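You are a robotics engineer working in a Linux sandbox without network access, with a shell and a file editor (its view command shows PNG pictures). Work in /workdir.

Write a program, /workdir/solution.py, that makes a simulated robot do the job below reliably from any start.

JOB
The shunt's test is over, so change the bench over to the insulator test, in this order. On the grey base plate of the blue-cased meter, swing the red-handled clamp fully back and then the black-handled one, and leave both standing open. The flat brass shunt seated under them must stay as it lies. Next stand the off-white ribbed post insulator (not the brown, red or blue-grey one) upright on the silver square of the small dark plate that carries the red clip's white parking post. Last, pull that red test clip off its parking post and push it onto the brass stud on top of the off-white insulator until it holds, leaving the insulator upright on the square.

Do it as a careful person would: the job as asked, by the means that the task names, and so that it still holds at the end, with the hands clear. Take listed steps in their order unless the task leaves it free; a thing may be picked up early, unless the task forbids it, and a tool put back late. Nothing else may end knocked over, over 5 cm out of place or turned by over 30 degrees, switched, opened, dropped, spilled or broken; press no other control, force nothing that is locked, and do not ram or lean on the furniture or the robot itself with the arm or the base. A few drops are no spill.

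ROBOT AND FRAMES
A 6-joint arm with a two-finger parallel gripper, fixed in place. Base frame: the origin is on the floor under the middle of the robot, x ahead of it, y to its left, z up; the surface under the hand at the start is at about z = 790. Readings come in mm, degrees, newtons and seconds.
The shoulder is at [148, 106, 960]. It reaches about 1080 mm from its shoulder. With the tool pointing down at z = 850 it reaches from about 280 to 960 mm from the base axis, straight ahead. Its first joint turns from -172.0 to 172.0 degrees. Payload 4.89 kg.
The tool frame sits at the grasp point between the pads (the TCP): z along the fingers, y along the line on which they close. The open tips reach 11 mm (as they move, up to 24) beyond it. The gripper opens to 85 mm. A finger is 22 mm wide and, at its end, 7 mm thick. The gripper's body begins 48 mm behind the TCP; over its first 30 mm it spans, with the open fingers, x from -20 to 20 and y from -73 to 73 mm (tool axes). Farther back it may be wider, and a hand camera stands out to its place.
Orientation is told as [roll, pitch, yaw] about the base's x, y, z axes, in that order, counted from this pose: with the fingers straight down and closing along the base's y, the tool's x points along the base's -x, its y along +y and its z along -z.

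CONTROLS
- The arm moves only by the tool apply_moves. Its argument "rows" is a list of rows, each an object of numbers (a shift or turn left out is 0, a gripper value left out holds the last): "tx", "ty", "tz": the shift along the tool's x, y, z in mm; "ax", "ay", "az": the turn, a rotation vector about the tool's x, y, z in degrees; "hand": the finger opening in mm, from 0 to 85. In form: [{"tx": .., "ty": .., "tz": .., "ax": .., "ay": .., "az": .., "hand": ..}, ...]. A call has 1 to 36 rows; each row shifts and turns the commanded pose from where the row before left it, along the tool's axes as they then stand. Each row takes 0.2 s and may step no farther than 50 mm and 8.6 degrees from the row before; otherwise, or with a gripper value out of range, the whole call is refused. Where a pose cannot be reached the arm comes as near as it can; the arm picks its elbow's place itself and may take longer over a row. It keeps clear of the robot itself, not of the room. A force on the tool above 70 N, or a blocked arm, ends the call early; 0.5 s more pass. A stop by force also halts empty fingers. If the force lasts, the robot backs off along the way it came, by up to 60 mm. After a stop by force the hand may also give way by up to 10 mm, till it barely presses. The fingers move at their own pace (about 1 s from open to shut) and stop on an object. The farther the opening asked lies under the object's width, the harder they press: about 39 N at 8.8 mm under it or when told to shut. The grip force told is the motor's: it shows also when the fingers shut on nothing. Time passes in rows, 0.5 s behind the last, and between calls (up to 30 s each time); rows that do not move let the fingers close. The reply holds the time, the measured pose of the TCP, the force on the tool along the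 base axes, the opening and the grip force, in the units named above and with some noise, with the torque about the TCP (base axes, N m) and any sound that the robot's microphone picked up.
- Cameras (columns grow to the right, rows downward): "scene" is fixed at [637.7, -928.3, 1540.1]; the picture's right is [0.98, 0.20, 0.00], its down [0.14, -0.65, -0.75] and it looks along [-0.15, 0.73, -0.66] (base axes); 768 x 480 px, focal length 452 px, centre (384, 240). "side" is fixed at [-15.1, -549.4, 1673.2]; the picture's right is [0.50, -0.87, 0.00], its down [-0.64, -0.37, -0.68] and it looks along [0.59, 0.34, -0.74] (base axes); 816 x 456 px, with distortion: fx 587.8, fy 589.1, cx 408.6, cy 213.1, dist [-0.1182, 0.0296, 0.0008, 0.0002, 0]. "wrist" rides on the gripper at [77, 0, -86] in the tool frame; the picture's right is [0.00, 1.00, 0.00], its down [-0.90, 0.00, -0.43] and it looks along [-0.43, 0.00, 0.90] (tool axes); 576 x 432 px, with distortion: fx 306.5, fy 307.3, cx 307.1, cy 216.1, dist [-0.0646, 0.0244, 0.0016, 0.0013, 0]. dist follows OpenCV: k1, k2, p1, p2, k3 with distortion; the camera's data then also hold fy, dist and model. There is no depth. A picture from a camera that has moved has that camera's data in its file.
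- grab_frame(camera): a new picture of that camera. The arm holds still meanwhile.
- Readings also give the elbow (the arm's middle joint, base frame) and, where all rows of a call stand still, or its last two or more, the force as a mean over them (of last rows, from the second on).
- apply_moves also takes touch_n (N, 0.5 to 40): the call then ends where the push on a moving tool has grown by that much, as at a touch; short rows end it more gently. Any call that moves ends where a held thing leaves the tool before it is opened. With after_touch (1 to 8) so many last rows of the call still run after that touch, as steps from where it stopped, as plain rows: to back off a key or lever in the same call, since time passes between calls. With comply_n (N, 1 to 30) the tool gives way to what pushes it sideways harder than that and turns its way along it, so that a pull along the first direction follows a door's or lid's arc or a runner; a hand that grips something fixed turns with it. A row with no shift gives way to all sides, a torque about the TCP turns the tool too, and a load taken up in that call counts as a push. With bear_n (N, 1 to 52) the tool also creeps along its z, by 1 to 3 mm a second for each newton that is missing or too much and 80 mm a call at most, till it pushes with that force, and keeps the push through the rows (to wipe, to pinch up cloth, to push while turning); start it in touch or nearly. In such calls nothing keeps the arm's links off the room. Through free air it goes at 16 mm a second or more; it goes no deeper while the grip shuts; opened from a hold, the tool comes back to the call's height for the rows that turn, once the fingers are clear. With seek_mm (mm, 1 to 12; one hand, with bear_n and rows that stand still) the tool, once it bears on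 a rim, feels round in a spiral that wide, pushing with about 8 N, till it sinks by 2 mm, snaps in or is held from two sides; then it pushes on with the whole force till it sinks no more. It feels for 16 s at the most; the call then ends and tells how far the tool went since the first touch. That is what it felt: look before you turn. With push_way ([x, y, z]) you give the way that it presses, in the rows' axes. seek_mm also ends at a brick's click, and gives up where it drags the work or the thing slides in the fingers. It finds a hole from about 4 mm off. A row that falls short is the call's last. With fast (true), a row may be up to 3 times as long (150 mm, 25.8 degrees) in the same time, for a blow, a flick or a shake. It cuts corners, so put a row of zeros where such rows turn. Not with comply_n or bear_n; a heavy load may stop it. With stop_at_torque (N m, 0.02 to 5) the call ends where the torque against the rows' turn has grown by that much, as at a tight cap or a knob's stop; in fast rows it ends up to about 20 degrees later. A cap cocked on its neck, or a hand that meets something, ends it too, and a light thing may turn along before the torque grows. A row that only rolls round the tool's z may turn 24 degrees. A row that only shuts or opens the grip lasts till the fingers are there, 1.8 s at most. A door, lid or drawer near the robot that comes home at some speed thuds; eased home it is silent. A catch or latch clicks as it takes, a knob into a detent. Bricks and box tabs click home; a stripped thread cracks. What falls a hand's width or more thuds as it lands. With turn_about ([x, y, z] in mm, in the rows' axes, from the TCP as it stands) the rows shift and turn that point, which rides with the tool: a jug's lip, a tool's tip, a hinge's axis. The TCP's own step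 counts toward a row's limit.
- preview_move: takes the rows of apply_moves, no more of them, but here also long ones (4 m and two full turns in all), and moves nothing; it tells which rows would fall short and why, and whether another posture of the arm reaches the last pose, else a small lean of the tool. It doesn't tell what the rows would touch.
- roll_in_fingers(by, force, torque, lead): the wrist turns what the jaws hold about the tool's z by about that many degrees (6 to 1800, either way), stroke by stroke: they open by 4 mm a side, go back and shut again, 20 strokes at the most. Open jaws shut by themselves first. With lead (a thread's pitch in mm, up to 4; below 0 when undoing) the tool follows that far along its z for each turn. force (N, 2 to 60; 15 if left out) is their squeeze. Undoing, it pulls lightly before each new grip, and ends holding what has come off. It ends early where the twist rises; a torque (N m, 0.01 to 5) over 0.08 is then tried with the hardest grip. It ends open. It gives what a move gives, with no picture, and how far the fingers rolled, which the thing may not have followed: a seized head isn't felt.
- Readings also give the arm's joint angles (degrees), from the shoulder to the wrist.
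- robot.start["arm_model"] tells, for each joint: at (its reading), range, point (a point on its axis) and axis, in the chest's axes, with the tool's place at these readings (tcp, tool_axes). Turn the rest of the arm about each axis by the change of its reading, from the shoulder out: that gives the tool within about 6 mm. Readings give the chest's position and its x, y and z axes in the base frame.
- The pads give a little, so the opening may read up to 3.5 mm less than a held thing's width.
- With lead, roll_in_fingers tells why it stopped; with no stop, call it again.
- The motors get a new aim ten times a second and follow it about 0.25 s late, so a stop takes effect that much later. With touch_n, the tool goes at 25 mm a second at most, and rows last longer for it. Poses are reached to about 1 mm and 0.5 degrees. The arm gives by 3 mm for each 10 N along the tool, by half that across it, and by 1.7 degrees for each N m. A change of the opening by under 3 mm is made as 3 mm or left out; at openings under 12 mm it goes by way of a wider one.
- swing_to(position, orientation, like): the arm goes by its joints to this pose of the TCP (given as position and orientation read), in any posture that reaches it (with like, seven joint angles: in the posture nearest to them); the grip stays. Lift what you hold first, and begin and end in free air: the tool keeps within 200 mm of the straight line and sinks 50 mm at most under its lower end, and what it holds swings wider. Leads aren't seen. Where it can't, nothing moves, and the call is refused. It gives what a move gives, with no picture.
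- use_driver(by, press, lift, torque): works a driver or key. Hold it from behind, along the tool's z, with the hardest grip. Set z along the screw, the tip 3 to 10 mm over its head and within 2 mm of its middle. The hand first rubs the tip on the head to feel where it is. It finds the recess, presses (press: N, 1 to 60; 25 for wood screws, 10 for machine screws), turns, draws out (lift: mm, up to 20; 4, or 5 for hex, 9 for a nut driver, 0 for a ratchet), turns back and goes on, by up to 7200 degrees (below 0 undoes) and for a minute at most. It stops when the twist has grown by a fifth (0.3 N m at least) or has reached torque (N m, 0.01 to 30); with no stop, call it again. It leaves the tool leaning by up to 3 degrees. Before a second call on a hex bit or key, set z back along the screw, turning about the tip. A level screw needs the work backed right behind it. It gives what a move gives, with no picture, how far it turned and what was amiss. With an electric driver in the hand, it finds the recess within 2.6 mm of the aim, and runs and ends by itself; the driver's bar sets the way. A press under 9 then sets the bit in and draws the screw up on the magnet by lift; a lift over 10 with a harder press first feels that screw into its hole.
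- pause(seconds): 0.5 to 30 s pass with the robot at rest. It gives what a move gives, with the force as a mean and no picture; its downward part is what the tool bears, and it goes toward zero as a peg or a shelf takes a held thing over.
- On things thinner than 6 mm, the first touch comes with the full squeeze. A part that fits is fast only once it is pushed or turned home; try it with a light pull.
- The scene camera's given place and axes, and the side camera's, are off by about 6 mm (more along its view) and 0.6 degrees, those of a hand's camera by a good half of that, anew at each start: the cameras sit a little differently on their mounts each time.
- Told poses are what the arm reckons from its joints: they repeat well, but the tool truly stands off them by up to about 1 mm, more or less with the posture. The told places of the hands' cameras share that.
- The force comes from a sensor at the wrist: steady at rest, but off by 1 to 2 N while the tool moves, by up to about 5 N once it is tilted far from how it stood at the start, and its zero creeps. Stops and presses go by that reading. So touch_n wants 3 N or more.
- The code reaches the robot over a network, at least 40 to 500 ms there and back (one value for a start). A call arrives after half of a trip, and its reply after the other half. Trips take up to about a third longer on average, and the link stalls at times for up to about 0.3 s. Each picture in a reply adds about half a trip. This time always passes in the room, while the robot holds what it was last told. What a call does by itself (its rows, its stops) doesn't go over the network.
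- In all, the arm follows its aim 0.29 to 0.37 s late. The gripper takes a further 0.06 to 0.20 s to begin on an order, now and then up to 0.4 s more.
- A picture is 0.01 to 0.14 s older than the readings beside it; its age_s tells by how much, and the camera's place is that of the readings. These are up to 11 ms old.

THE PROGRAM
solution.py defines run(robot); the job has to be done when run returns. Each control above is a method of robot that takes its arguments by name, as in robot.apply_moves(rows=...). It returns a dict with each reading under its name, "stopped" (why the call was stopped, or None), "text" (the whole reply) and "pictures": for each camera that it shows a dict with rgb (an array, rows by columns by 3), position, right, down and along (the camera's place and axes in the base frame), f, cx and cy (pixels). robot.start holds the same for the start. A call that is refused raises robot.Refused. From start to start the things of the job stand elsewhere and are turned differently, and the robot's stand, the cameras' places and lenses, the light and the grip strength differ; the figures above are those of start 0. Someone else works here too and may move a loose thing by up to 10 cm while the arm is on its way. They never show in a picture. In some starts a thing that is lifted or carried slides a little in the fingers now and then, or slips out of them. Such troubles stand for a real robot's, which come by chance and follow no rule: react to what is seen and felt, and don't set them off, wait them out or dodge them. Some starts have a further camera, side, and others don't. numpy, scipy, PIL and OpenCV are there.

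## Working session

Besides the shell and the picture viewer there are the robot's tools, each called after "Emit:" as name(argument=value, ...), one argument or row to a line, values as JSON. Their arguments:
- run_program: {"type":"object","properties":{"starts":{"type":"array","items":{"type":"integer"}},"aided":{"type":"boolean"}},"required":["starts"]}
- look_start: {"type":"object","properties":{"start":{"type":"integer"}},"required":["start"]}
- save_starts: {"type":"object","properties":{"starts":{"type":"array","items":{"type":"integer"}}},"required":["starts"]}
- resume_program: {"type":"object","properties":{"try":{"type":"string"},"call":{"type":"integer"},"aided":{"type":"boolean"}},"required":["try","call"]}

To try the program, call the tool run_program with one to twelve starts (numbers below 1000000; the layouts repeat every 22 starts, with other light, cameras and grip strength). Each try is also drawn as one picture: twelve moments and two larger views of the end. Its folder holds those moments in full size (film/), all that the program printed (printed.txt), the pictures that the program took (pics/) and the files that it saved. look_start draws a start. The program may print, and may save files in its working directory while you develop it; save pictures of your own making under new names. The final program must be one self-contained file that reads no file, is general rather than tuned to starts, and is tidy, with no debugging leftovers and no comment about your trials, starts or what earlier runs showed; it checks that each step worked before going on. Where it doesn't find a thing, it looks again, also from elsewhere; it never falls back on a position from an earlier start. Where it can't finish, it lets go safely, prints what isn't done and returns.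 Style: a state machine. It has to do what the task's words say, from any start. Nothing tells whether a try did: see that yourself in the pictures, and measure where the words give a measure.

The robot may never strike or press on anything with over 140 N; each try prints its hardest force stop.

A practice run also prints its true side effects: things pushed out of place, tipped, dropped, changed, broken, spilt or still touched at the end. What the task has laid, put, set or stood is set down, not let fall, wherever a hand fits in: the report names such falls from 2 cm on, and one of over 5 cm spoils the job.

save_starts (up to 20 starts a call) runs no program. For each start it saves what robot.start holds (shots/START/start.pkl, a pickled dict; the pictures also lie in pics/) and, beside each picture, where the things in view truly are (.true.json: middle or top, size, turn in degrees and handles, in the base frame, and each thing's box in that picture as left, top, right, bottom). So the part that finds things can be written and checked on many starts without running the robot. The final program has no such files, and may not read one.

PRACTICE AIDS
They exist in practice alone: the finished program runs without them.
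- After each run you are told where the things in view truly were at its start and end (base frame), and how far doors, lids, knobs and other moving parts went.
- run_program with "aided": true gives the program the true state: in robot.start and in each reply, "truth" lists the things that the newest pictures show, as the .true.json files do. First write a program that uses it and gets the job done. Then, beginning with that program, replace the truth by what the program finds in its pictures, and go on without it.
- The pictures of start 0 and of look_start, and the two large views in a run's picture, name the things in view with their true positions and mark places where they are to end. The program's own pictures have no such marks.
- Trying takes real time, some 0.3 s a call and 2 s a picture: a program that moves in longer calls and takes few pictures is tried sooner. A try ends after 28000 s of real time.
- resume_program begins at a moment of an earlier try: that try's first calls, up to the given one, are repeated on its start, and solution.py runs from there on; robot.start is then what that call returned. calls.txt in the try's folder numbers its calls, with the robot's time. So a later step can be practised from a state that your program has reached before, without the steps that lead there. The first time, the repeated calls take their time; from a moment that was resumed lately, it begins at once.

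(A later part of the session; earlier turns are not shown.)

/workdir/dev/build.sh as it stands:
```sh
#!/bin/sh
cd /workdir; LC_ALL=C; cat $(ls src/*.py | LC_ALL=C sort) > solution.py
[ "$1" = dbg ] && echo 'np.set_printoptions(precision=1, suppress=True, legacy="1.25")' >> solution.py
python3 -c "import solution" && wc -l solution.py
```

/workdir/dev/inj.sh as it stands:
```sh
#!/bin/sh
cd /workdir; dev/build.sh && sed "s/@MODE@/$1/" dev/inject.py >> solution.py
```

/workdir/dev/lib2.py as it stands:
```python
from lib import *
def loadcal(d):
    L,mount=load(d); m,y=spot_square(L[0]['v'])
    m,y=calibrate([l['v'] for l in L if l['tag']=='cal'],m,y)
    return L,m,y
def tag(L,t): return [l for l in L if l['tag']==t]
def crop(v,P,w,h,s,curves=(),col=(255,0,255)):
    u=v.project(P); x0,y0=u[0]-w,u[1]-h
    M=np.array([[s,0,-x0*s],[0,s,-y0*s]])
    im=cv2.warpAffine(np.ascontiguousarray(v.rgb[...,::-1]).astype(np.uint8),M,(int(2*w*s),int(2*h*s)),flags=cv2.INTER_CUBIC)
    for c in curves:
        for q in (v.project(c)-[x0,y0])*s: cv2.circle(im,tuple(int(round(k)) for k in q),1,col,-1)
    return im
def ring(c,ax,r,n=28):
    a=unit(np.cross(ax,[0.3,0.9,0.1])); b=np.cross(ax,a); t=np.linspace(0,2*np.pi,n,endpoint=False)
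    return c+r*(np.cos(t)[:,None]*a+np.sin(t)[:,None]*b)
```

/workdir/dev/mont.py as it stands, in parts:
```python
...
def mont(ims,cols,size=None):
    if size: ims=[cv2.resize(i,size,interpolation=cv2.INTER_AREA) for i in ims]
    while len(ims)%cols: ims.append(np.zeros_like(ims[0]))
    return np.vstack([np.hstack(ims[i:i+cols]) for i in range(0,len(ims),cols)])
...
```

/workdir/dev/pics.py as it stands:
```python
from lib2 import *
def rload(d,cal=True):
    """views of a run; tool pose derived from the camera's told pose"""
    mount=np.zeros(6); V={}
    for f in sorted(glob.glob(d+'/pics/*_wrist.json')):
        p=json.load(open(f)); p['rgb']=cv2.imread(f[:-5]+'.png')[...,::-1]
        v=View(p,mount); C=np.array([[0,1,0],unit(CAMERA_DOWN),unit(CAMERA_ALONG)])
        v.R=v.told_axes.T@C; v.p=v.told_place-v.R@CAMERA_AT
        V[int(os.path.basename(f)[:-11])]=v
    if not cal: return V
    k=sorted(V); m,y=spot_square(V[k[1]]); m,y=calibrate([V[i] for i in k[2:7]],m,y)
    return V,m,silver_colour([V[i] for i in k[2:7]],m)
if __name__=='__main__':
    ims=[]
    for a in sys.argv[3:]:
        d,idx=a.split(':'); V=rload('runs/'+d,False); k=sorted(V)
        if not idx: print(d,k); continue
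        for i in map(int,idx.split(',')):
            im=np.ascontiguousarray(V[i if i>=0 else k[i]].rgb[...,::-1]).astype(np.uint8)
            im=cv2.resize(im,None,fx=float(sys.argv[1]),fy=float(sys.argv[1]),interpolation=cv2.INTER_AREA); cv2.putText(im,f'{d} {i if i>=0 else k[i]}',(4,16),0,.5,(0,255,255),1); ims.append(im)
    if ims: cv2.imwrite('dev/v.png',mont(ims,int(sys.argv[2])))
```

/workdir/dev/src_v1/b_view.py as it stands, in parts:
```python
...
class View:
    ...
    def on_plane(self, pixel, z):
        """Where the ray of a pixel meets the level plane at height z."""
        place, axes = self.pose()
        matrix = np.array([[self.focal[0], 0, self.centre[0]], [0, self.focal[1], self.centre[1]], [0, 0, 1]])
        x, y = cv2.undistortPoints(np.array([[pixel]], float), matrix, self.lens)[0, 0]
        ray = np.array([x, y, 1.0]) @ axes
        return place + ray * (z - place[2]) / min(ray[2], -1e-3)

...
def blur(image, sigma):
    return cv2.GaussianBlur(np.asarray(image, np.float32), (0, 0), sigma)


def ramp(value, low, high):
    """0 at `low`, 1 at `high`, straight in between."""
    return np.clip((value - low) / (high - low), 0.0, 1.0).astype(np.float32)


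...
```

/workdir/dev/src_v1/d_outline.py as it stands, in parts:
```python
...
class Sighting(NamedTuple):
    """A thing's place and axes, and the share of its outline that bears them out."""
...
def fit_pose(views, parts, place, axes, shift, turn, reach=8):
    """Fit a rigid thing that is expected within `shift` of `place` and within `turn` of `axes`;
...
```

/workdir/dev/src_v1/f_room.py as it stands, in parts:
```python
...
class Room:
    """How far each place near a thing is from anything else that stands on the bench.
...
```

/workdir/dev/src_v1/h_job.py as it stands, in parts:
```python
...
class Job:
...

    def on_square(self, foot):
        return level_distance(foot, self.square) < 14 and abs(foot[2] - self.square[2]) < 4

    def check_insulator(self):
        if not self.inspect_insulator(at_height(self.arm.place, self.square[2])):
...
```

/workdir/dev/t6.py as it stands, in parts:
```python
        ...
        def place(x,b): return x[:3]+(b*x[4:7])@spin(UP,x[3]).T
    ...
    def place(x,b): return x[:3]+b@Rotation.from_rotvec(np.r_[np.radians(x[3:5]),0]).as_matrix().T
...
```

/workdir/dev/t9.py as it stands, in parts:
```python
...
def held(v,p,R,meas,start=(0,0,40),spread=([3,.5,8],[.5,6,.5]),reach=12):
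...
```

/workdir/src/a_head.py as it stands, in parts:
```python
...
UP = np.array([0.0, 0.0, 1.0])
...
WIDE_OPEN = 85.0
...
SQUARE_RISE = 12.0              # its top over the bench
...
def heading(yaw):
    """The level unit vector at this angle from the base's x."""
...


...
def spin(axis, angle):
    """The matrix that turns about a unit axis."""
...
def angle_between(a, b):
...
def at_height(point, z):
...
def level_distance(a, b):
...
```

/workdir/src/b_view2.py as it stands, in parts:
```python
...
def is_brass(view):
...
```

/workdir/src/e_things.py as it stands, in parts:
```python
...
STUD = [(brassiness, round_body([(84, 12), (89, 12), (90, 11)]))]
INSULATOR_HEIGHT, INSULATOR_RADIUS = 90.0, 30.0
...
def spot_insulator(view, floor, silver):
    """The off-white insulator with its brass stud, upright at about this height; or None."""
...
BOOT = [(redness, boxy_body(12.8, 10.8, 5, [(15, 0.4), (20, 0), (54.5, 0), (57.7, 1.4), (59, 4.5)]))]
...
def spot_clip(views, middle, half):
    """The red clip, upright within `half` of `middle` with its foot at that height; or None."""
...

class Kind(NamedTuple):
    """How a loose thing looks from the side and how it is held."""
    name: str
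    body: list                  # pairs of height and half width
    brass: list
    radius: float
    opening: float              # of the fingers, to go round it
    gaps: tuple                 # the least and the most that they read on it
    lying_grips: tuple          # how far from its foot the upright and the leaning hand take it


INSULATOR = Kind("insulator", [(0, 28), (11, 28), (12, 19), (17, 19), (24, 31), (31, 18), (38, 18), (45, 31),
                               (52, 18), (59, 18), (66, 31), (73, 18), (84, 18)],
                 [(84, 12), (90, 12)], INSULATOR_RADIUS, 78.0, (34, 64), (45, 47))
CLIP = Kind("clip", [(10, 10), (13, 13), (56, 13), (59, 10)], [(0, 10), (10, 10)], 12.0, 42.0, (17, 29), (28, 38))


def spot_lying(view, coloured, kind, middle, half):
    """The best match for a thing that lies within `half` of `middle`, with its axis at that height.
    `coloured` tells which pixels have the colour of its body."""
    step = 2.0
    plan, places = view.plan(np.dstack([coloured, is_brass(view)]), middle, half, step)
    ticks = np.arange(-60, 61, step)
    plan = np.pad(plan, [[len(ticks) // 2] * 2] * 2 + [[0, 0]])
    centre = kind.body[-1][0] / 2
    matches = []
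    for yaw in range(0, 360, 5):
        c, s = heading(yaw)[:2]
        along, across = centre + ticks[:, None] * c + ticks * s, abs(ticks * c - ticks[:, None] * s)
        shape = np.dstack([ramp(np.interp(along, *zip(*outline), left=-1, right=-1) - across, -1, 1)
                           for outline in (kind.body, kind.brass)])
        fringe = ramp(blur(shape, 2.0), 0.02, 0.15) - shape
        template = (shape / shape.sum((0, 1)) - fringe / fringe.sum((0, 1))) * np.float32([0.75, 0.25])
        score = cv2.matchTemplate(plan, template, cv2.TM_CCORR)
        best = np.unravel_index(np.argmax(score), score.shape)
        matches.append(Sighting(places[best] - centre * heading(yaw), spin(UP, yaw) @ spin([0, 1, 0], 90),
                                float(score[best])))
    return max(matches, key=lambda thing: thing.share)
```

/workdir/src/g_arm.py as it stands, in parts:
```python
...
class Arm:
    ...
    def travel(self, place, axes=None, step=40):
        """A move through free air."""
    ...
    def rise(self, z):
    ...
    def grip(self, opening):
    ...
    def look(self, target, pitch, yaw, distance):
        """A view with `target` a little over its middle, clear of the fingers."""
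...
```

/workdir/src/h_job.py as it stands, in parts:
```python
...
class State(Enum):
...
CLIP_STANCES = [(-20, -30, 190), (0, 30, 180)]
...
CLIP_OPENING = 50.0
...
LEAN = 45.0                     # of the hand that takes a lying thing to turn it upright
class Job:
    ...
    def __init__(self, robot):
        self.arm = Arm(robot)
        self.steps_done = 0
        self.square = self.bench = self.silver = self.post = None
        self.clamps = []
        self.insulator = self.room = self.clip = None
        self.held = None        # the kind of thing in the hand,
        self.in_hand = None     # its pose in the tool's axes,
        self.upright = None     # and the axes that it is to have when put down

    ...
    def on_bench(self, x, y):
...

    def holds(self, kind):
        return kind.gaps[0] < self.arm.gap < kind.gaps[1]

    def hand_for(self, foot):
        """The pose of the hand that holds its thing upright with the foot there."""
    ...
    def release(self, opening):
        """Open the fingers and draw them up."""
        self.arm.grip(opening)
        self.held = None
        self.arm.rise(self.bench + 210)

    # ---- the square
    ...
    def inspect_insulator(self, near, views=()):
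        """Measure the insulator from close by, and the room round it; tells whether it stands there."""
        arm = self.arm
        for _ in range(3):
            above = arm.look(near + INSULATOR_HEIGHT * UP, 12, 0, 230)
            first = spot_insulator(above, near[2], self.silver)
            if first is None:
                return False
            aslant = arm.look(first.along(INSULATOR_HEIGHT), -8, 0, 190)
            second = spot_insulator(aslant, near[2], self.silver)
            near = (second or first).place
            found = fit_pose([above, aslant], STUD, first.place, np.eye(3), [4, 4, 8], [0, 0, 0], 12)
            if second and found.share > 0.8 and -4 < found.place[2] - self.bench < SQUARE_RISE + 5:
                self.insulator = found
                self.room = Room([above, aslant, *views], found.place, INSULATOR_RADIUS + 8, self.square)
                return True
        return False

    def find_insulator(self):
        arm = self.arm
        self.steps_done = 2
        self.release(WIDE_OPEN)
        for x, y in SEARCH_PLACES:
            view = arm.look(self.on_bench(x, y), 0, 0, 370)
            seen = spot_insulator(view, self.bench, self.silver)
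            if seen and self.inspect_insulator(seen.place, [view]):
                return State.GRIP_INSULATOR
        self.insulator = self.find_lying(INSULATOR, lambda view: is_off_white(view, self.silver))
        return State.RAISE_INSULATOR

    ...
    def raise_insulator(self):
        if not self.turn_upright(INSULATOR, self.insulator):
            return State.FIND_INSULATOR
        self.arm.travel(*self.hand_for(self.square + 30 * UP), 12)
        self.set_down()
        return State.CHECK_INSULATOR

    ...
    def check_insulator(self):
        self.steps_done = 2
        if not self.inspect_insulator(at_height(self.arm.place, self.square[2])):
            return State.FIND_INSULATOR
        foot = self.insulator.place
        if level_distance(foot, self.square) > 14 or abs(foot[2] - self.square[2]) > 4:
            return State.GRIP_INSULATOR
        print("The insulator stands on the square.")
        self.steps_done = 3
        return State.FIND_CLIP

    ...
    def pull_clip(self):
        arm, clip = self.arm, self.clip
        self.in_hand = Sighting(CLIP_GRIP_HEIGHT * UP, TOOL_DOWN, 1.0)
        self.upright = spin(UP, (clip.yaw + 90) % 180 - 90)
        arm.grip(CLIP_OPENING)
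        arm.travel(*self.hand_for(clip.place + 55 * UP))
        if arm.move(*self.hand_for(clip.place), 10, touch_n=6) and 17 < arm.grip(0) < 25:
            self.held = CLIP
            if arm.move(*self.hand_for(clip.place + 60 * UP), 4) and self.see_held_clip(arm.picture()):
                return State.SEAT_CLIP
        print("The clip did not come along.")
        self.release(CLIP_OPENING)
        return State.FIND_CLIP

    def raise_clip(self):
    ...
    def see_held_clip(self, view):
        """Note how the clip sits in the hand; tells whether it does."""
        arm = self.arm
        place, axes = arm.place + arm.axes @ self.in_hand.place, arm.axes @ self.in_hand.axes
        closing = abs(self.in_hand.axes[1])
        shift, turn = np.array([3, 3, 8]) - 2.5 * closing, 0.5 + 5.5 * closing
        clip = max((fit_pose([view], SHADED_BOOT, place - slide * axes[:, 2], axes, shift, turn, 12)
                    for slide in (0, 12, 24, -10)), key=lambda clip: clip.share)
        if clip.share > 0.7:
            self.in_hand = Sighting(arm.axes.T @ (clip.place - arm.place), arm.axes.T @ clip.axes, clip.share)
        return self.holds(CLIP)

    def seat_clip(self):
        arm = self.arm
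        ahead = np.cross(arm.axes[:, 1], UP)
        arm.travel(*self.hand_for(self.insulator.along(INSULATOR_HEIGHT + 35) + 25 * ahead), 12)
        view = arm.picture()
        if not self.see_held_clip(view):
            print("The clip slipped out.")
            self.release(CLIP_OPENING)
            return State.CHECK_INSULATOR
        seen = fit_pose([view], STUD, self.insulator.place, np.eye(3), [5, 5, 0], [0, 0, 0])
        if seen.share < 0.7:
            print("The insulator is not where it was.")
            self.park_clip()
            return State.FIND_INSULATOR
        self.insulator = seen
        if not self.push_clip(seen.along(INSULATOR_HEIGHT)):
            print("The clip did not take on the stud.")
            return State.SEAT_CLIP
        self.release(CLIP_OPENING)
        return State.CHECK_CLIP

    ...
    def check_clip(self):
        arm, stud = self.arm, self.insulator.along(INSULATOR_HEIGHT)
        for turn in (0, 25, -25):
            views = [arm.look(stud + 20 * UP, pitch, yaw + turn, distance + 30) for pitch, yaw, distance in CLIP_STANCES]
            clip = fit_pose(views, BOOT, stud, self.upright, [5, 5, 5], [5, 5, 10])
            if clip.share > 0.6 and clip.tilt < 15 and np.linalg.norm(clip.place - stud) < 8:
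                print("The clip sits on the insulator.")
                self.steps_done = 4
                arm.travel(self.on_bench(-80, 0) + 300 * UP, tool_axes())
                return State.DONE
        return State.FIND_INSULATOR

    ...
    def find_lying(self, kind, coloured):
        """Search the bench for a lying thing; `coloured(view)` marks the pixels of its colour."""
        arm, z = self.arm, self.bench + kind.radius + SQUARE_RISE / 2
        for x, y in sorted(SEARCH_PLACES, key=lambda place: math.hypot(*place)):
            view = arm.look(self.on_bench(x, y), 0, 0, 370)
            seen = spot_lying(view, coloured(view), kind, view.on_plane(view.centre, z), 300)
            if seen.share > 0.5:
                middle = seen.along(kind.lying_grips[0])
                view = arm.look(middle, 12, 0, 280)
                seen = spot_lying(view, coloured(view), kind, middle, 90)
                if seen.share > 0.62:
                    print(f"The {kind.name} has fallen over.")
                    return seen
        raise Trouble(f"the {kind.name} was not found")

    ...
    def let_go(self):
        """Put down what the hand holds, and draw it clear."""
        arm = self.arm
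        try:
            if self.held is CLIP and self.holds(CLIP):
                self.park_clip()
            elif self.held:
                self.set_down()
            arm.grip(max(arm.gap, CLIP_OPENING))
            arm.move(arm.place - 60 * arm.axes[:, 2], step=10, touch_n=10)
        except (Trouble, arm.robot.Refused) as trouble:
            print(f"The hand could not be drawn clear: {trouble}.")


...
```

```bash
cd /workdir && python3 - <<'EOF'
def sub(p,a,b):
    s=open(p).read(); assert s.count(a)==1,(p,a,s.count(a)); open(p,'w').write(s.replace(a,b))
e='src/e_things.py'
s=open(e).read()
s=s[:s.index("class Kind(NamedTuple)")]+'''class Kind(NamedTuple):
    """How a loose thing looks from the side and how it is held."""
    name: str
    body: list                  # its outline, as pairs of height and half width
    brass: list                 # the outline of its brass end
    likeness: float             # how well these match at the least, seen from above
    radius: float
    opening: float              # of the fingers, to go round it as it lies
    gaps: tuple                 # the least and the most that they read on it
    lying_grips: tuple          # how far from its foot the upright and the leaning hand take it


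INSULATOR = Kind(name="insulator",
                 body=[(0, 28), (11, 28), (12, 19), (17, 19), (24, 31), (31, 18), (38, 18), (45, 31),
                       (52, 18), (59, 18), (66, 31), (73, 18), (84, 18)],
                 brass=[(84, 12), (90, 12)], likeness=0.42,
                 radius=INSULATOR_RADIUS, opening=78.0, gaps=(34, 64), lying_grips=(45, 47))
CLIP = Kind(name="clip", body=[(10, 10), (13, 13), (56, 13), (59, 10)], brass=[(0, 10), (10, 10)], likeness=0.74,
            radius=12.0, opening=42.0, gaps=(17, 29), lying_grips=(28, 38))


def spot_lying(view, coloured, kind, middle, half):
    """The best match for a thing that lies within `half` of `middle`, with its axis at that height.
    `coloured` tells which pixels have the colour of its body."""
    step = 2.0
    plan, places = view.plan(np.dstack([coloured, is_brass(view)]), middle, half, step)
    ticks = np.arange(-70, 71, step)
    plan = np.pad(plan, [[len(ticks) // 2] * 2] * 2 + [[0, 0]])
    centre = kind.body[-1][0] / 2
    matches = []
    for yaw in range(0, 360, 5):
        c, s = heading(yaw)[:2]
        along, across = centre + ticks[:, None] * c + ticks * s, abs(ticks * c - ticks[:, None] * s)
        shape = np.dstack([ramp(np.interp(along, *zip(*outline), left=-1, right=-1) - across, -1, 1)
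                           for outline in (kind.body, kind.brass)])
        edges = shape - blur(shape, 3.0)
        score = cv2.matchTemplate(plan, edges / (edges * shape).sum((0, 1)) * np.float32([0.85, 0.15]), cv2.TM_CCORR)
        best = np.unravel_index(np.argmax(score), score.shape)
        matches.append(Sighting(places[best] - centre * heading(yaw), spin(UP, yaw) @ spin([0, 1, 0], 90),
                                float(score[best])))
    return max(matches, key=lambda thing: thing.share)
'''
open(e,'w').write(s)
h='src/h_job.py'
sub(h,'''            seen = spot_lying(view, coloured(view), kind, view.on_plane(view.centre, z), 300)
            if seen.share > 0.5:
                middle = seen.along(kind.lying_grips[0])
                view = arm.look(middle, 12, 0, 280)
                seen = spot_lying(view, coloured(view), kind, middle, 90)
                if seen.share > 0.62:
''','''            seen = spot_lying(view, coloured(view), kind, at_height(self.on_bench(min(x, -30), y), z), 180)
            if seen.share > 0.65 * kind.likeness:
                middle = seen.along(kind.lying_grips[0])
                view = arm.look(middle, 12, 0, 280)
                seen = spot_lying(view, coloured(view), kind, middle, 90)
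                if seen.share > kind.likeness:
''')
sub(h,'''        """Open the fingers and draw them up."""
        self.arm.grip(opening)
        self.held = None
        self.arm.rise(self.bench + 210)
''','''        """Open the fingers, draw them back along their own line, and rise."""
        arm = self.arm
        arm.grip(opening)
        self.held = None
        if arm.place[2] < self.bench + 170:
            arm.travel(arm.place - 55 * arm.axes[:, 2], step=15)
        arm.rise(self.bench + 200)
''')
sub(h,'''        closing = abs(self.in_hand.axes[1])
        shift, turn = np.array([3, 3, 8]) - 2.5 * closing, 0.5 + 5.5 * closing
''','''        from_the_side = angle_between(axes[:, 2], -arm.axes[:, 2]) > 0.8 * LEAN     # which tells nothing of depth
        shift, turn = ([0, 0, 8], [0, 0, 0]) if from_the_side else ([3, 0.5, 8], [0.5, 6, 0.5])
''')
sub(h,"arm.grip(max(arm.gap, CLIP_OPENING))","arm.grip(np.clip(arm.gap, CLIP_OPENING, WIDE_OPEN))")
sub(h,'''        self.held = None        # the kind''','''        self.clipped = False    # whether the clip is taken to be on the insulator
        self.held = None        # the kind''')
sub(h,'''        self.release(CLIP_OPENING)
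        return State.CHECK_CLIP
''','''        self.clipped = True
        self.release(CLIP_OPENING)
        return State.CHECK_CLIP
''')
sub(h,'''        if not self.inspect_insulator(at_height(self.arm.place, self.square[2])):
            return State.FIND_INSULATOR
        foot = self.insulator.place
        if level_distance(foot, self.square) > 14 or abs(foot[2] - self.square[2]) > 4:
            return State.GRIP_INSULATOR
''','''        if not self.inspect_insulator(self.square):
            return State.CHECK_CLIP if self.clipped else State.FIND_INSULATOR
        self.clipped = False
        if not self.on_square(self.insulator.place):
            return State.GRIP_INSULATOR
''')
sub(h,'''    def holds(self, kind):''','''    def on_square(self, foot):
        return level_distance(foot, self.square) < 15 and abs(foot[2] - self.square[2]) < 5

    def holds(self, kind):''')
sub(h,'''                return State.GRIP_INSULATOR
        self.insulator = self.find_lying''','''                return State.CHECK_INSULATOR if self.on_square(self.insulator.place) else State.GRIP_INSULATOR
        self.insulator = self.find_lying''')
sub(h,'''        arm, stud = self.arm, self.insulator.along(INSULATOR_HEIGHT)
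        for turn in (0, 25, -25):
            views = [arm.look(stud + 20 * UP, pitch, yaw + turn, distance + 30) for pitch, yaw, distance in CLIP_STANCES]
            clip = fit_pose(views, BOOT, stud, self.upright, [5, 5, 5], [5, 5, 10])
            if clip.share > 0.6 and clip.tilt < 15 and np.linalg.norm(clip.place - stud) < 8:
''','''        arm, stud = self.arm, self.square + INSULATOR_HEIGHT * UP
        for turn in (0, 25, -25):
            views = [arm.look(stud + 20 * UP, pitch, yaw + turn, distance + 30)
                     for pitch, yaw, distance in CLIP_STANCES]
            clip = spot_clip(views, stud, 24)
            if clip and clip.tilt < 15 and self.on_square(clip.along(-INSULATOR_HEIGHT)):
''')
sub(h,'''        arm.travel(*self.hand_for(self.square + 30 * UP), 12)''','''        arm.travel(*self.hand_for(self.square + 30 * UP), 12)''') if False else None
EOF
dev/inj.sh IC
```

```text
1135 solution.py
```

Emit:
run_program(
  starts=[1,6,11],
  aided=true,
)

```text
start 1: the program ran to its end; ended at 440 s after 276 calls; force stops 0; side effects: none; picture: runs/013_start1/film.png
truly, at the start (base frame, mm): micro-ohmmeter left clamp middle [654.0, -450.0, 852.0], turned to -0.0 degrees (shut 0.0, open 80.0); micro-ohmmeter right clamp middle [654.0, -550.0, 852.0], turned to -0.0 degrees (shut 0.0, open 80.0); current shunt middle [665.0, -500.0, 815.0], turned 180.0 degrees; post insulator middle [590.0, 120.0, 835.0], turned -95.0 degrees; earth plate top [625.0, -110.0, 802.0], turned -90.0 degrees; test clip middle [605.0, -225.0, 895.0], turned -90.0 degrees; surge arrester middle [700.0, 110.0, 835.0], turned -94.0 degrees; black earth lead middle [729.0, -5.0, 808.0]; insulation tester range dial middle [862.0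, -60.0, 891.0], turned to 0.0 degrees (shut 0.0, open 150.0); parts tray middle [405.0, 110.0, 812.0], turned -90.0 degrees; post insulator middle [600.0, 230.0, 835.0], turned -95.0 degrees; red test lead middle [714.0, -255.0, 829.0]; insulation tester test button middle [870.0, -160.0, 887.0], slid to -0.0 (shut 0.0, open 3.0); post insulator middle [710.0, 230.0, 835.0], turned -90.0 degrees; capacitor middle [919.0, -110.0, 1409.0], turned -91.0 degrees
truly, at the end (base frame, mm): micro-ohmmeter left clamp middle [654.0, -450.0, 852.0], turned to -0.0 degrees (shut 0.0, open 80.0); micro-ohmmeter right clamp middle [654.0, -550.0, 852.0], turned to -0.0 degrees (shut 0.0, open 80.0); current shunt middle [665.0, -500.0, 815.0], turned 180.0 degrees; post insulator middle [627.0, -110.0, 847.0], turned -165.0 degrees; earth plate top [625.0, -110.0, 802.0], turned -90.0 degrees; test clip middle [605.0, -225.0, 895.0], turned 179.0 degrees; post insulator middle [600.0, 230.0, 835.0], turned -95.0 degrees; parts tray middle [405.0, 110.0, 812.0], turned -90.0 degrees; post insulator middle [710.0, 230.0, 835.0], turned -90.0 degrees; voltage transformer middle [380.0, 580.0, 835.0], turned -95.0 degrees; surge arrester middle [700.0, 110.0, 835.0], turned -94.0 degrees
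truly, parts that move: micro-ohmmeter left clamp turns from 0 (shut) to 80 (open) degrees: -0 at the start, -0 to -0 on the way, -0 at the end; micro-ohmmeter right clamp turns from 0 (shut) to 80 (open) degrees: -0 at the start, -0 to -0 on the way, -0 at the end; insulation tester range dial turns from 0 (shut) to 150 (open) degrees: 0 at the start, 0 to 0 on the way, 0 at the end; insulation tester test button slides from 0 (shut) to 3 (open) mm: -0 at the start, -0 to -0 on the way, -0 at the end; micro-ohmmeter range dial turns from 0 (shut) to 100 (open) degrees: 50 at the start, 50 to 50 on the way, 50 at the end; fuse drawer slides from 0 (shut) to 328 (open) mm: 0 at the start, 0 to 0 on the way, 0 at the end; micro-ohmmeter start button slides from 0 (shut) to 3 (open) mm: -0 at the start, -0 to -0 on the way, -0 at the end
FIND_SQUARE FIND_CLAMPS FIND_INSULATOR GRIP_INSULATOR STAND_INSULATOR CHECK_INSULATOR FIND_INSULATOR The insulator has fallen over.
lying [ 1.3 60.3 24. ] 75 0.56
RAISE_INSULATOR take [ 0.3 61.2 19.3] 58.1
take [-165.4  -61.9   18.3] 58.1
CHECK_INSULATOR The insulator stands on the square.
FIND_CLIP PULL_CLIP held [ 0.1 -1.1  2.5] 0.8 0.96 21.8
SEAT_CLIP held [0. 0. 0.] 0.0 None 0.0
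The clip slipped out.
CHECK_INSULATOR The insulator stands on the square.
FIND_CLIP The clip has fallen over.
lying [-40.3 -43.    6. ] 85 0.85
RAISE_CLIP take [-40.6 -43.9  24.8] 23.8
take [-164.6  -70.5   14.5] 23.8
held [0. 0. 0.] 0.0 None 24.2
SEAT_CLIP held [0. 0. 0.] 0.0 None 26.1
The insulator is not where it was.
held [0. 0. 0.] 0.0 None 26.1
push [-0.7  0.7 -1. ] True True
FIND_INSULATOR Stopped: the insulator was not found. Not done: stand the insulator on the square; put the clip on the insulator.

start 6: the program ran to its end; ended at 341 s after 175 calls; force stops 0; side effects: none; picture: runs/013_start6/film.png
truly, at the start (base frame, mm): micro-ohmmeter left clamp middle [604.0, -400.0, 852.0], turned to -0.0 degrees (shut 0.0, open 80.0); micro-ohmmeter right clamp middle [604.0, -500.0, 852.0], turned to -0.0 degrees (shut 0.0, open 80.0); current shunt middle [615.0, -450.0, 815.0], turned 180.0 degrees; post insulator middle [540.0, 170.0, 835.0], turned -95.0 degrees; earth plate top [575.0, -60.0, 802.0], turned -90.0 degrees; test clip middle [555.0, -175.0, 895.0], turned -90.0 degrees; red test lead middle [664.0, -205.0, 829.0]; insulation tester test button middle [820.0, -110.0, 887.0], slid to -0.0 (shut 0.0, open 3.0); capacitor middle [869.0, -147.0, 1409.0], turned -91.0 degrees; capacitor middle [868.0, -233.0, 1409.0], turned -89.0 degrees; capacitor middle [869.0, -60.0, 1409.0], turned -91.0 degrees; insulation tester range dial middle [812.0, -10.0, 891.0], turned to 0.0 degrees (shut 0.0, open 150.0); black earth lead middle [679.0, 44.0, 808.0]; post insulator middle [872.0, -343.0, 1405.0], turned -89.0 degrees
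truly, at the end (base frame, mm): micro-ohmmeter left clamp middle [604.0, -400.0, 852.0], turned to -0.0 degrees (shut 0.0, open 80.0); micro-ohmmeter right clamp middle [604.0, -500.0, 852.0], turned to -0.0 degrees (shut 0.0, open 80.0); current shunt middle [615.0, -450.0, 815.0], turned 180.0 degrees; post insulator middle [580.0, -60.0, 847.0], turned 104.0 degrees; earth plate top [575.0, -60.0, 802.0], turned -90.0 degrees; test clip middle [580.0, -60.0, 921.0], turned -180.0 degrees; red test lead middle [616.0, -134.0, 852.0]; black earth lead middle [679.0, 44.0, 807.0]; surge arrester middle [650.0, 160.0, 835.0], turned -94.0 degrees; insulation tester range dial middle [812.0, -10.0, 891.0], turned to 0.0 degrees (shut 0.0, open 150.0); insulation tester test button middle [820.0, -110.0, 887.0], slid to -0.0 (shut 0.0, open 3.0); parts tray middle [355.0, 160.0, 812.0], turned -90.0 degrees; post insulator middle [550.0, 280.0, 835.0], turned -95.0 degrees
truly, parts that move: micro-ohmmeter left clamp turns from 0 (shut) to 80 (open) degrees: -0 at the start, -0 to -0 on the way, -0 at the end; micro-ohmmeter right clamp turns from 0 (shut) to 80 (open) degrees: -0 at the start, -0 to -0 on the way, -0 at the end; insulation tester test button slides from 0 (shut) to 3 (open) mm: -0 at the start, -0 to -0 on the way, -0 at the end; insulation tester range dial turns from 0 (shut) to 150 (open) degrees: 0 at the start, 0 to 0 on the way, 0 at the end; micro-ohmmeter range dial turns from 0 (shut) to 100 (open) degrees: 50 at the start, 50 to 50 on the way, 50 at the end; fuse drawer slides from 0 (shut) to 328 (open) mm: 0 at the start, 0 to 0 on the way, 0 at the end; polarity tester clamp turns from 0 (shut) to 80 (open) degrees: 80 at the start, 80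 to 80 on the way, 80 at the end; micro-ohmmeter start button slides from 0 (shut) to 3 (open) mm: -0 at the start, -0 to -0 on the way, -0 at the end
FIND_SQUARE FIND_CLAMPS FIND_INSULATOR GRIP_INSULATOR STAND_INSULATOR CHECK_INSULATOR FIND_INSULATOR The insulator has fallen over.
lying [ 10.  162.5  24. ] 10 0.64
RAISE_INSULATOR take [  9.1 163.   19.3] 57.7
take [-164.3  -61.7   17.9] 58.1
CHECK_INSULATOR The insulator stands on the square.
FIND_CLIP PULL_CLIP held [-2.9  0.5 -3.4] 7.5 0.98 21.8
SEAT_CLIP held [0. 0. 0.] 0.0 None 0.0
The clip slipped out.
CHECK_INSULATOR The insulator stands on the square.
FIND_CLIP The clip has fallen over.
lying [-114.5   -3.     6. ] 80 0.87
RAISE_CLIP take [-113.7   -2.7   20.9] 24.1
take [-164.1  -71.4   19.3] 24.1
held [0. 0. 0.] 0.0 None 24.1
SEAT_CLIP held [ 1.7  0.  -2.5] 0.0 0.83 25.9
push [-0.4 -0.4  1.4] True True
CHECK_CLIP The clip sits on the insulator.
Done: the bench is set up for the insulator test.

start 11: the program ran to its end; ended at 305 s after 182 calls; force stops 0; side effects: none; picture: runs/013_start11/film.png
truly, at the start (base frame, mm): micro-ohmmeter left clamp middle [654.0, -400.0, 852.0], turned to -0.0 degrees (shut 0.0, open 80.0); micro-ohmmeter right clamp middle [654.0, -500.0, 852.0], turned to -0.0 degrees (shut 0.0, open 80.0); current shunt middle [654.0, -413.0, 816.0], turned 158.0 degrees; post insulator middle [613.0, 170.0, 835.0], turned 165.0 degrees; earth plate top [625.0, -60.0, 802.0], turned -90.0 degrees; test clip middle [605.0, -175.0, 895.0], turned -90.0 degrees
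truly, at the end (base frame, mm): micro-ohmmeter left clamp middle [654.0, -400.0, 852.0], turned to -0.0 degrees (shut 0.0, open 80.0); micro-ohmmeter right clamp middle [654.0, -500.0, 852.0], turned to -0.0 degrees (shut 0.0, open 80.0); current shunt middle [654.0, -413.0, 816.0], turned 158.0 degrees; post insulator middle [623.0, -60.0, 847.0], turned -15.0 degrees; earth plate top [625.0, -60.0, 802.0], turned -90.0 degrees; test clip middle [623.0, -60.0, 921.0], turned 180.0 degrees; red test lead middle [669.0, -144.0, 849.0]; black earth lead middle [729.0, 45.0, 808.0]; insulation tester range dial middle [862.0, -10.0, 891.0], turned to 0.0 degrees (shut 0.0, open 150.0); surge arrester middle [700.0, 186.0, 835.0], turned -94.0 degrees; insulation tester test button middle [870.0, -110.0, 887.0], slid to -0.0 (shut 0.0, open 3.0); parts tray middle [405.0, 186.0, 812.0], turned -90.0 degrees
truly, parts that move: micro-ohmmeter left clamp turns from 0 (shut) to 80 (open) degrees: -0 at the start, -0 to -0 on the way, -0 at the end; micro-ohmmeter right clamp turns from 0 (shut) to 80 (open) degrees: -0 at the start, -0 to -0 on the way, -0 at the end; insulation tester range dial turns from 0 (shut) to 150 (open) degrees: 0 at the start, 0 to 0 on the way, 0 at the end; insulation tester test button slides from 0 (shut) to 3 (open) mm: -0 at the start, -0 to -0 on the way, -0 at the end; micro-ohmmeter range dial turns from 0 (shut) to 100 (open) degrees: 50 at the start, 50 to 50 on the way, 50 at the end; polarity tester clamp turns from 0 (shut) to 80 (open) degrees: 80 at the start, 80 to 80 on the way, 80 at the end; fuse drawer slides from 0 (shut) to 328 (open) mm: 0 at the start, 0 to 0 on the way, 0 at the end; micro-ohmmeter start button slides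 from 0 (shut) to 3 (open) mm: -0 at the start, -0 to -0 on the way, -0 at the end
FIND_SQUARE FIND_CLAMPS FIND_INSULATOR GRIP_INSULATOR STAND_INSULATOR CHECK_INSULATOR FIND_INSULATOR The insulator has fallen over.
lying [-44.6  12.1  24. ] -140 0.46
RAISE_INSULATOR take [-44.6  12.7  19.8] 57.7
take [-135.7  -62.    18. ] 58.0
CHECK_INSULATOR The insulator stands on the square.
FIND_CLIP PULL_CLIP held [0.8 0.2 1. ] 0.3 0.96 22.0
SEAT_CLIP held [0. 0. 0.] 0.0 None 0.0
The clip slipped out.
CHECK_INSULATOR The insulator stands on the square.
FIND_CLIP The clip has fallen over.
lying [-107.9  -29.     6. ] 90 0.84
RAISE_CLIP take [-108.1  -29.    21.9] 24.1
take [-134.9  -71.    14.8] 24.1
held [0. 0. 0.] 0.0 None 24.1
SEAT_CLIP held [0.8 0.  1.4] 0.0 0.83 26.1
push [ 0.7 -0.1 -2.2] True True
CHECK_CLIP The clip sits on the insulator.
Done: the bench is set up for the insulator test.
```

```bash
cd /workdir && python3 dev/pics.py 1 1 013_start1: && cat > dev/d9.py <<'EOF'
from pics import *
V,P,sv=rload('runs/013_start1'); k=[i for i in sorted(V) if i>170][:9]
ims=[]
for i in k:
    v=V[i]; s=spot_insulator(v,P[2]-12,sv); s2=spot_insulator(v,P[2],sv)
    f=fit_pose([v],STUD,P+[2,0,0],np.eye(3),[5,5,0],[0,0,0])
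    print(i,np.round(v.p-P),s and (np.round(s.place-P),round(s.share,2)),s2 and (np.round(s2.place-P),round(s2.share,2)),np.round(f.place-P),round(f.share,2))
    ims.append(cv2.resize(np.ascontiguousarray(v.rgb[...,::-1]).astype(np.uint8),None,fx=.8,fy=.8,interpolation=cv2.INTER_AREA))
cv2.imwrite('dev/v.png',mont(ims[:6],3))
EOF
python3 dev/d9.py
```

```text
013_start1 [0, 3, 6, 8, 11, 13, 16, 20, 23, 25, 27, 30, 45, 49, 51, 54, 56, 59, 61, 64, 66, 69, 71, 73, 76, 110, 112, 115, 117, 119, 121, 129, 135, 140, 142, 144, 146, 149, 151, 153, 155, 157, 160, 162, 164, 189, 191, 194, 213, 215, 217, 219, 221, 223, 225, 227, 229, 232, 234, 236, 238, 240, 242, 244, 246, 249, 251, 253, 255, 257, 259, 261, 263, 265, 268, 270, 272, 274, 276, 278, 280, 282, 284, 286, 289, 291, 293, 295, 297, 299, 301, 304, 306, 308, 310, 312, 314]
189 [-95. -51. 162.] None None [-2. -0. -0.] 0.52
191 [ 13.  -0. 161.] None (array([-0., -1.,  0.]), 1.0) [-0. -1.  0.] 1.0
194 [ -34. -117.  164.] None (array([-1., -1.,  0.]), 0.94) [-1. -1.  0.] 0.96
213 [-51. 170. 253.] (array([  9.,  -9., -12.]), 1.0) (array([ 2., -1., -0.]), 1.0) [ 2. -1. -0.] 1.0
215 [ 39. -11. 206.] (array([  3.,   0., -12.]), 0.98) (array([ 2., -0.,  0.]), 1.0) [ 2. -0.  0.] 1.0
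217 [  5.  -1. 173.] None (array([ 1., -0.,  0.]), 1.0) [ 1. -0.  0.] 1.0
219 [ 34.  -0. 207.] (array([  3.,  -1., -12.]), 0.98) (array([ 2., -1., -0.]), 1.0) [ 2. -1. -0.] 1.0
221 [  6.  -2. 173.] None (array([ 1., -1.,  0.]), 1.0) [ 1. -1.  0.] 1.0
223 [ 34.  -2. 207.] (array([  3.,  -1., -12.]), 1.0) (array([ 2., -1., -0.]), 1.0) [ 2. -1. -0.] 1.0
```

View /workdir/dev/v.png

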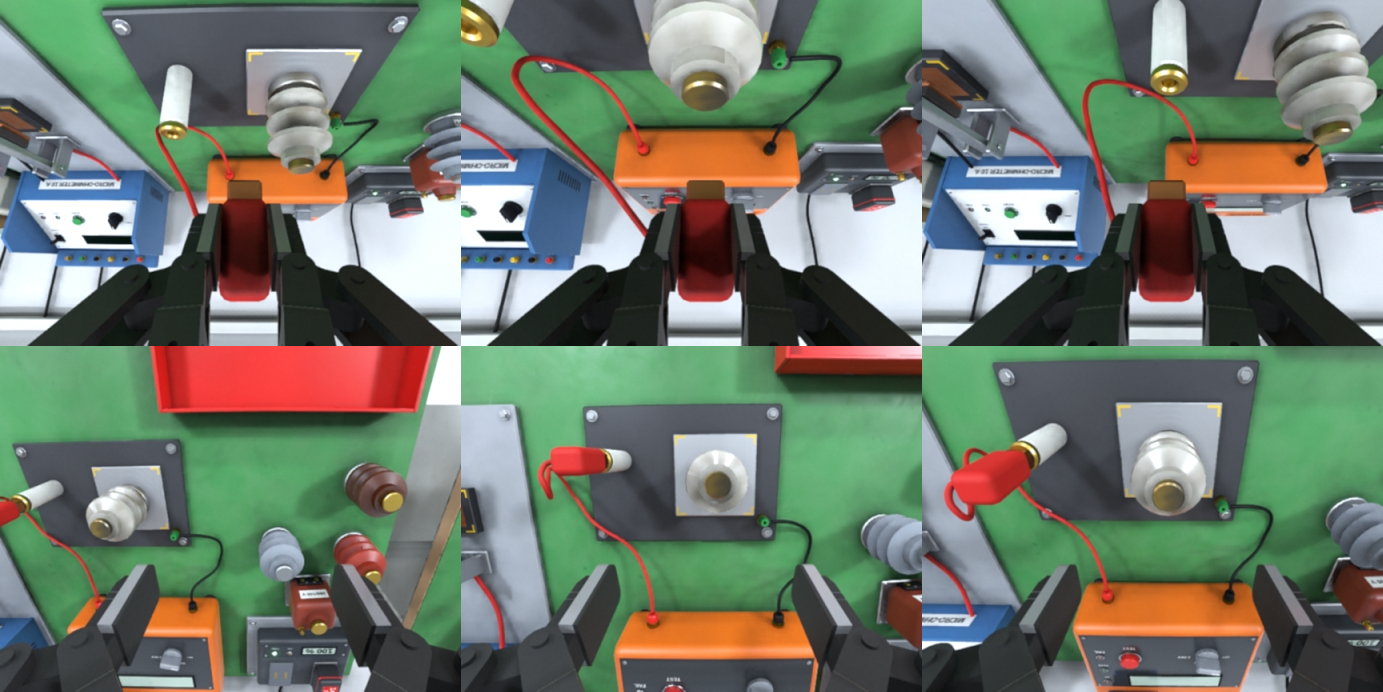

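```bash
cd /workdir && cat > dev/d10.py <<'EOF'
from pics import *
V,P,sv=rload('runs/013_start1')
a,b=V[140],V[142]
f1=spot_insulator(a,P[2],sv); f=fit_pose([a,b],STUD,f1.place,np.eye(3),[4,4,8],[0,0,0],12); print(f.place-P,f.share)
for reach in (8,12,16):
    g=fit_pose([V[191]],STUD,f.place,np.eye(3),[5,5,0],[0,0,0],reach); print(reach,g.place-P,g.share)
rng=np.random.default_rng(0)
for reach in (8,12,16):
    print(reach,[round(fit_pose([V[191]],STUD,P+[1,0,0]+rng.uniform(-3,3,3)*[1,1,.3],np.eye(3),[5,5,0],[0,0,0],reach).share,1) for _ in range(20)])
for d in sorted(glob.glob('runs/009_start*'))[:5]:
    V,P,sv=rload(d); k=sorted(V); v=V[k[-3]]
    ref=fit_pose([v],STUD,P,np.eye(3),[5,5,0],[0,0,0]); s=spot_insulator(v,P[2],sv)
    print(d,ref.place-P,s and s.place-P,[sum(np.linalg.norm(fit_pose([v],STUD,ref.place+rng.uniform(-4,4,3)*[1,1,0],np.eye(3),[5,5,0],[0,0,0],reach).place-ref.place)<1 for _ in range(20)) for reach in (8,12,16)])
EOF
python3 dev/d10.py
```

```text
[ 2.1  -0.5  -2.05] 1.0
8 [ 1.8  -0.62 -2.05] 0.625
12 [ 1.81 -0.62 -2.05] 0.625
16 [ 1.81 -0.62 -2.05] 0.625
8 [1.0, 1.0, 1.0, 1.0, 1.0, 1.0, 1.0, 1.0, 1.0, 1.0, 1.0, 1.0, 1.0, 1.0, 1.0, 1.0, 1.0, 1.0, 1.0, 1.0]
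12 [1.0, 1.0, 1.0, 0.9, 1.0, 1.0, 1.0, 1.0, 1.0, 1.0, 1.0, 0.9, 1.0, 1.0, 1.0, 1.0, 1.0, 1.0, 0.9, 1.0]
16 [0.9, 1.0, 1.0, 1.0, 1.0, 1.0, 1.0, 1.0, 1.0, 1.0, 1.0, 1.0, 1.0, 1.0, 1.0, 1.0, 1.0, 1.0, 1.0, 1.0]
runs/009_start0 [ 1.07  0.33 -0.  ] [1.06 0.33 0.  ] [np.int64(20), np.int64(20), np.int64(20)]
runs/009_start41 [ 0.66 -0.63  0.  ] [ 0.66 -0.63  0.  ] [np.int64(20), np.int64(20), np.int64(20)]
runs/009_start42 [ 1.62 -0.43  0.  ] [ 1.62 -0.44  0.  ] [np.int64(20), np.int64(20), np.int64(20)]
runs/009_start43 [1.53 1.2  0.  ] [1.53 1.19 0.  ] [np.int64(20), np.int64(20), np.int64(20)]
runs/009_start44 [-0.35  0.39  0.  ] [-0.36  0.4   0.  ] [np.int64(20), np.int64(20), np.int64(20)]
```

```bash
cd /workdir && python3 - <<'EOF'
def sub(p,a,b):
    s=open(p).read(); assert s.count(a)==1,(p,a,s.count(a)); open(p,'w').write(s.replace(a,b))
h='src/h_job.py'
sub(h,'''            second = spot_insulator(aslant, near[2], self.silver)
            near = (second or first).place
            found = fit_pose([above, aslant], STUD, first.place, np.eye(3), [4, 4, 8], [0, 0, 0], 12)
            if second and found.share > 0.8 and -4 < found.place[2] - self.bench < SQUARE_RISE + 5:
                self.insulator = found
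                self.room = Room([above, aslant, *views], found.place, INSULATOR_RADIUS + 8, self.square)
                return True
''','''            found = max((fit_pose([above, aslant], STUD, at_height(first.place, z), np.eye(3), [4, 4, 8], [0, 0, 0], 12)
                         for z in (self.bench, self.square[2])), key=lambda thing: thing.share)
            floor = np.clip(found.place[2], self.bench, self.square[2])
            second = spot_insulator(aslant, floor, self.silver)
            if second and found.share > 0.8 and abs(found.place[2] - floor) < 5:
                self.insulator = found
                self.room = Room([above, aslant, *views], found.place, INSULATOR_RADIUS + 8, self.square)
                return True
            near = (second or first).place
''')
sub(h,'''        seen = fit_pose([view], STUD, self.insulator.place, np.eye(3), [5, 5, 0], [0, 0, 0])
        if seen.share < 0.7:
            print("The insulator is not where it was.")
''','''        seen = fit_pose([view], STUD, at_height(self.insulator.place, self.square[2]), np.eye(3), [5, 5, 0], [0, 0, 0])
        if seen.share < 0.7:
            seen = spot_insulator(view, self.square[2], self.silver)
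        if not (seen and self.on_square(seen.place)):
            print("The insulator is no longer on the square.")
''')
EOF
cat > dev/d11.py <<'EOF'
from pics import *
for d in sorted(glob.glob('runs/009_start*'))+['runs/013_start1']:
    V,P,sv=rload(d); k=sorted(V); out=[]
    for i,j in zip(k,k[1:]):
        pa=np.degrees(np.arcsin(-V[i].R[0,2])); pb=np.degrees(np.arcsin(-V[j].R[0,2]))
        if abs(pa-12)<1 and abs(pb+8)<1 and len(out)<6:
            first=spot_insulator(V[i],P[2]-12,sv) or spot_insulator(V[i],P[2],sv)
            fs=[fit_pose([V[i],V[j]],STUD,at_height(first.place,z),np.eye(3),[4,4,8],[0,0,0],12) for z in (P[2]-12,P[2])]
            out.append('/'.join(f"{f.place[2]-P[2]:.1f}:{f.share:.2f}" for f in fs)+('' if spot_insulator(V[j],np.clip(max(fs,key=lambda f:f.share).place[2],P[2]-12,P[2]),sv) else ' NONE'))
    print(d[-8:],'  '.join(out))
EOF
python3 dev/d11.py
```

```text
9_start0 -12.8:1.00/-12.8:1.00  -12.7:1.00/-12.7:1.00  -1.0:1.00/-1.0:1.00
_start41 -12.3:1.00/-12.2:1.00  -11.9:1.00/-11.9:1.00  -0.3:1.00/-0.3:1.00
_start42 -11.9:1.00/-11.9:1.00  -12.8:1.00/-12.8:1.00  -0.2:1.00/-0.2:1.00
_start43 -12.1:1.00/-12.1:1.00  -0.5:1.00/-0.5:1.00
_start44 -12.0:1.00/-12.0:1.00  -0.2:1.00/-0.2:1.00
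_start45 -13.8:1.00/-13.8:1.00  -1.1:1.00/-1.1:1.00
_start46 -12.8:1.00/-12.7:1.00  -1.1:1.00/-1.1:1.00
_start47 -13.0:1.00/-13.0:1.00  -1.1:1.00/-1.1:1.00
3_start1 -13.1:1.00/-13.0:1.00  -1.3:1.00/-1.3:1.00  -2.1:1.00/-2.1:1.00  -0.7:1.00/-0.7:1.00  -0.6:1.00/-0.5:1.00  -0.9:1.00/-0.9:1.00
```

```bash
cd /workdir && python3 - <<'EOF'
def sub(p,a,b):
    s=open(p).read(); assert s.count(a)==1,(p,a,s.count(a)); open(p,'w').write(s.replace(a,b))
h='src/h_job.py'
sub(h,'''            found = max((fit_pose([above, aslant], STUD, at_height(first.place, z), np.eye(3), [4, 4, 8], [0, 0, 0], 12)
                         for z in (self.bench, self.square[2])), key=lambda thing: thing.share)
''','''            found = fit_pose([above, aslant], STUD, first.place, np.eye(3), [4, 4, 8], [0, 0, 0], 12)
''')
EOF
dev/inj.sh EC
```

```text
1138 solution.py
```

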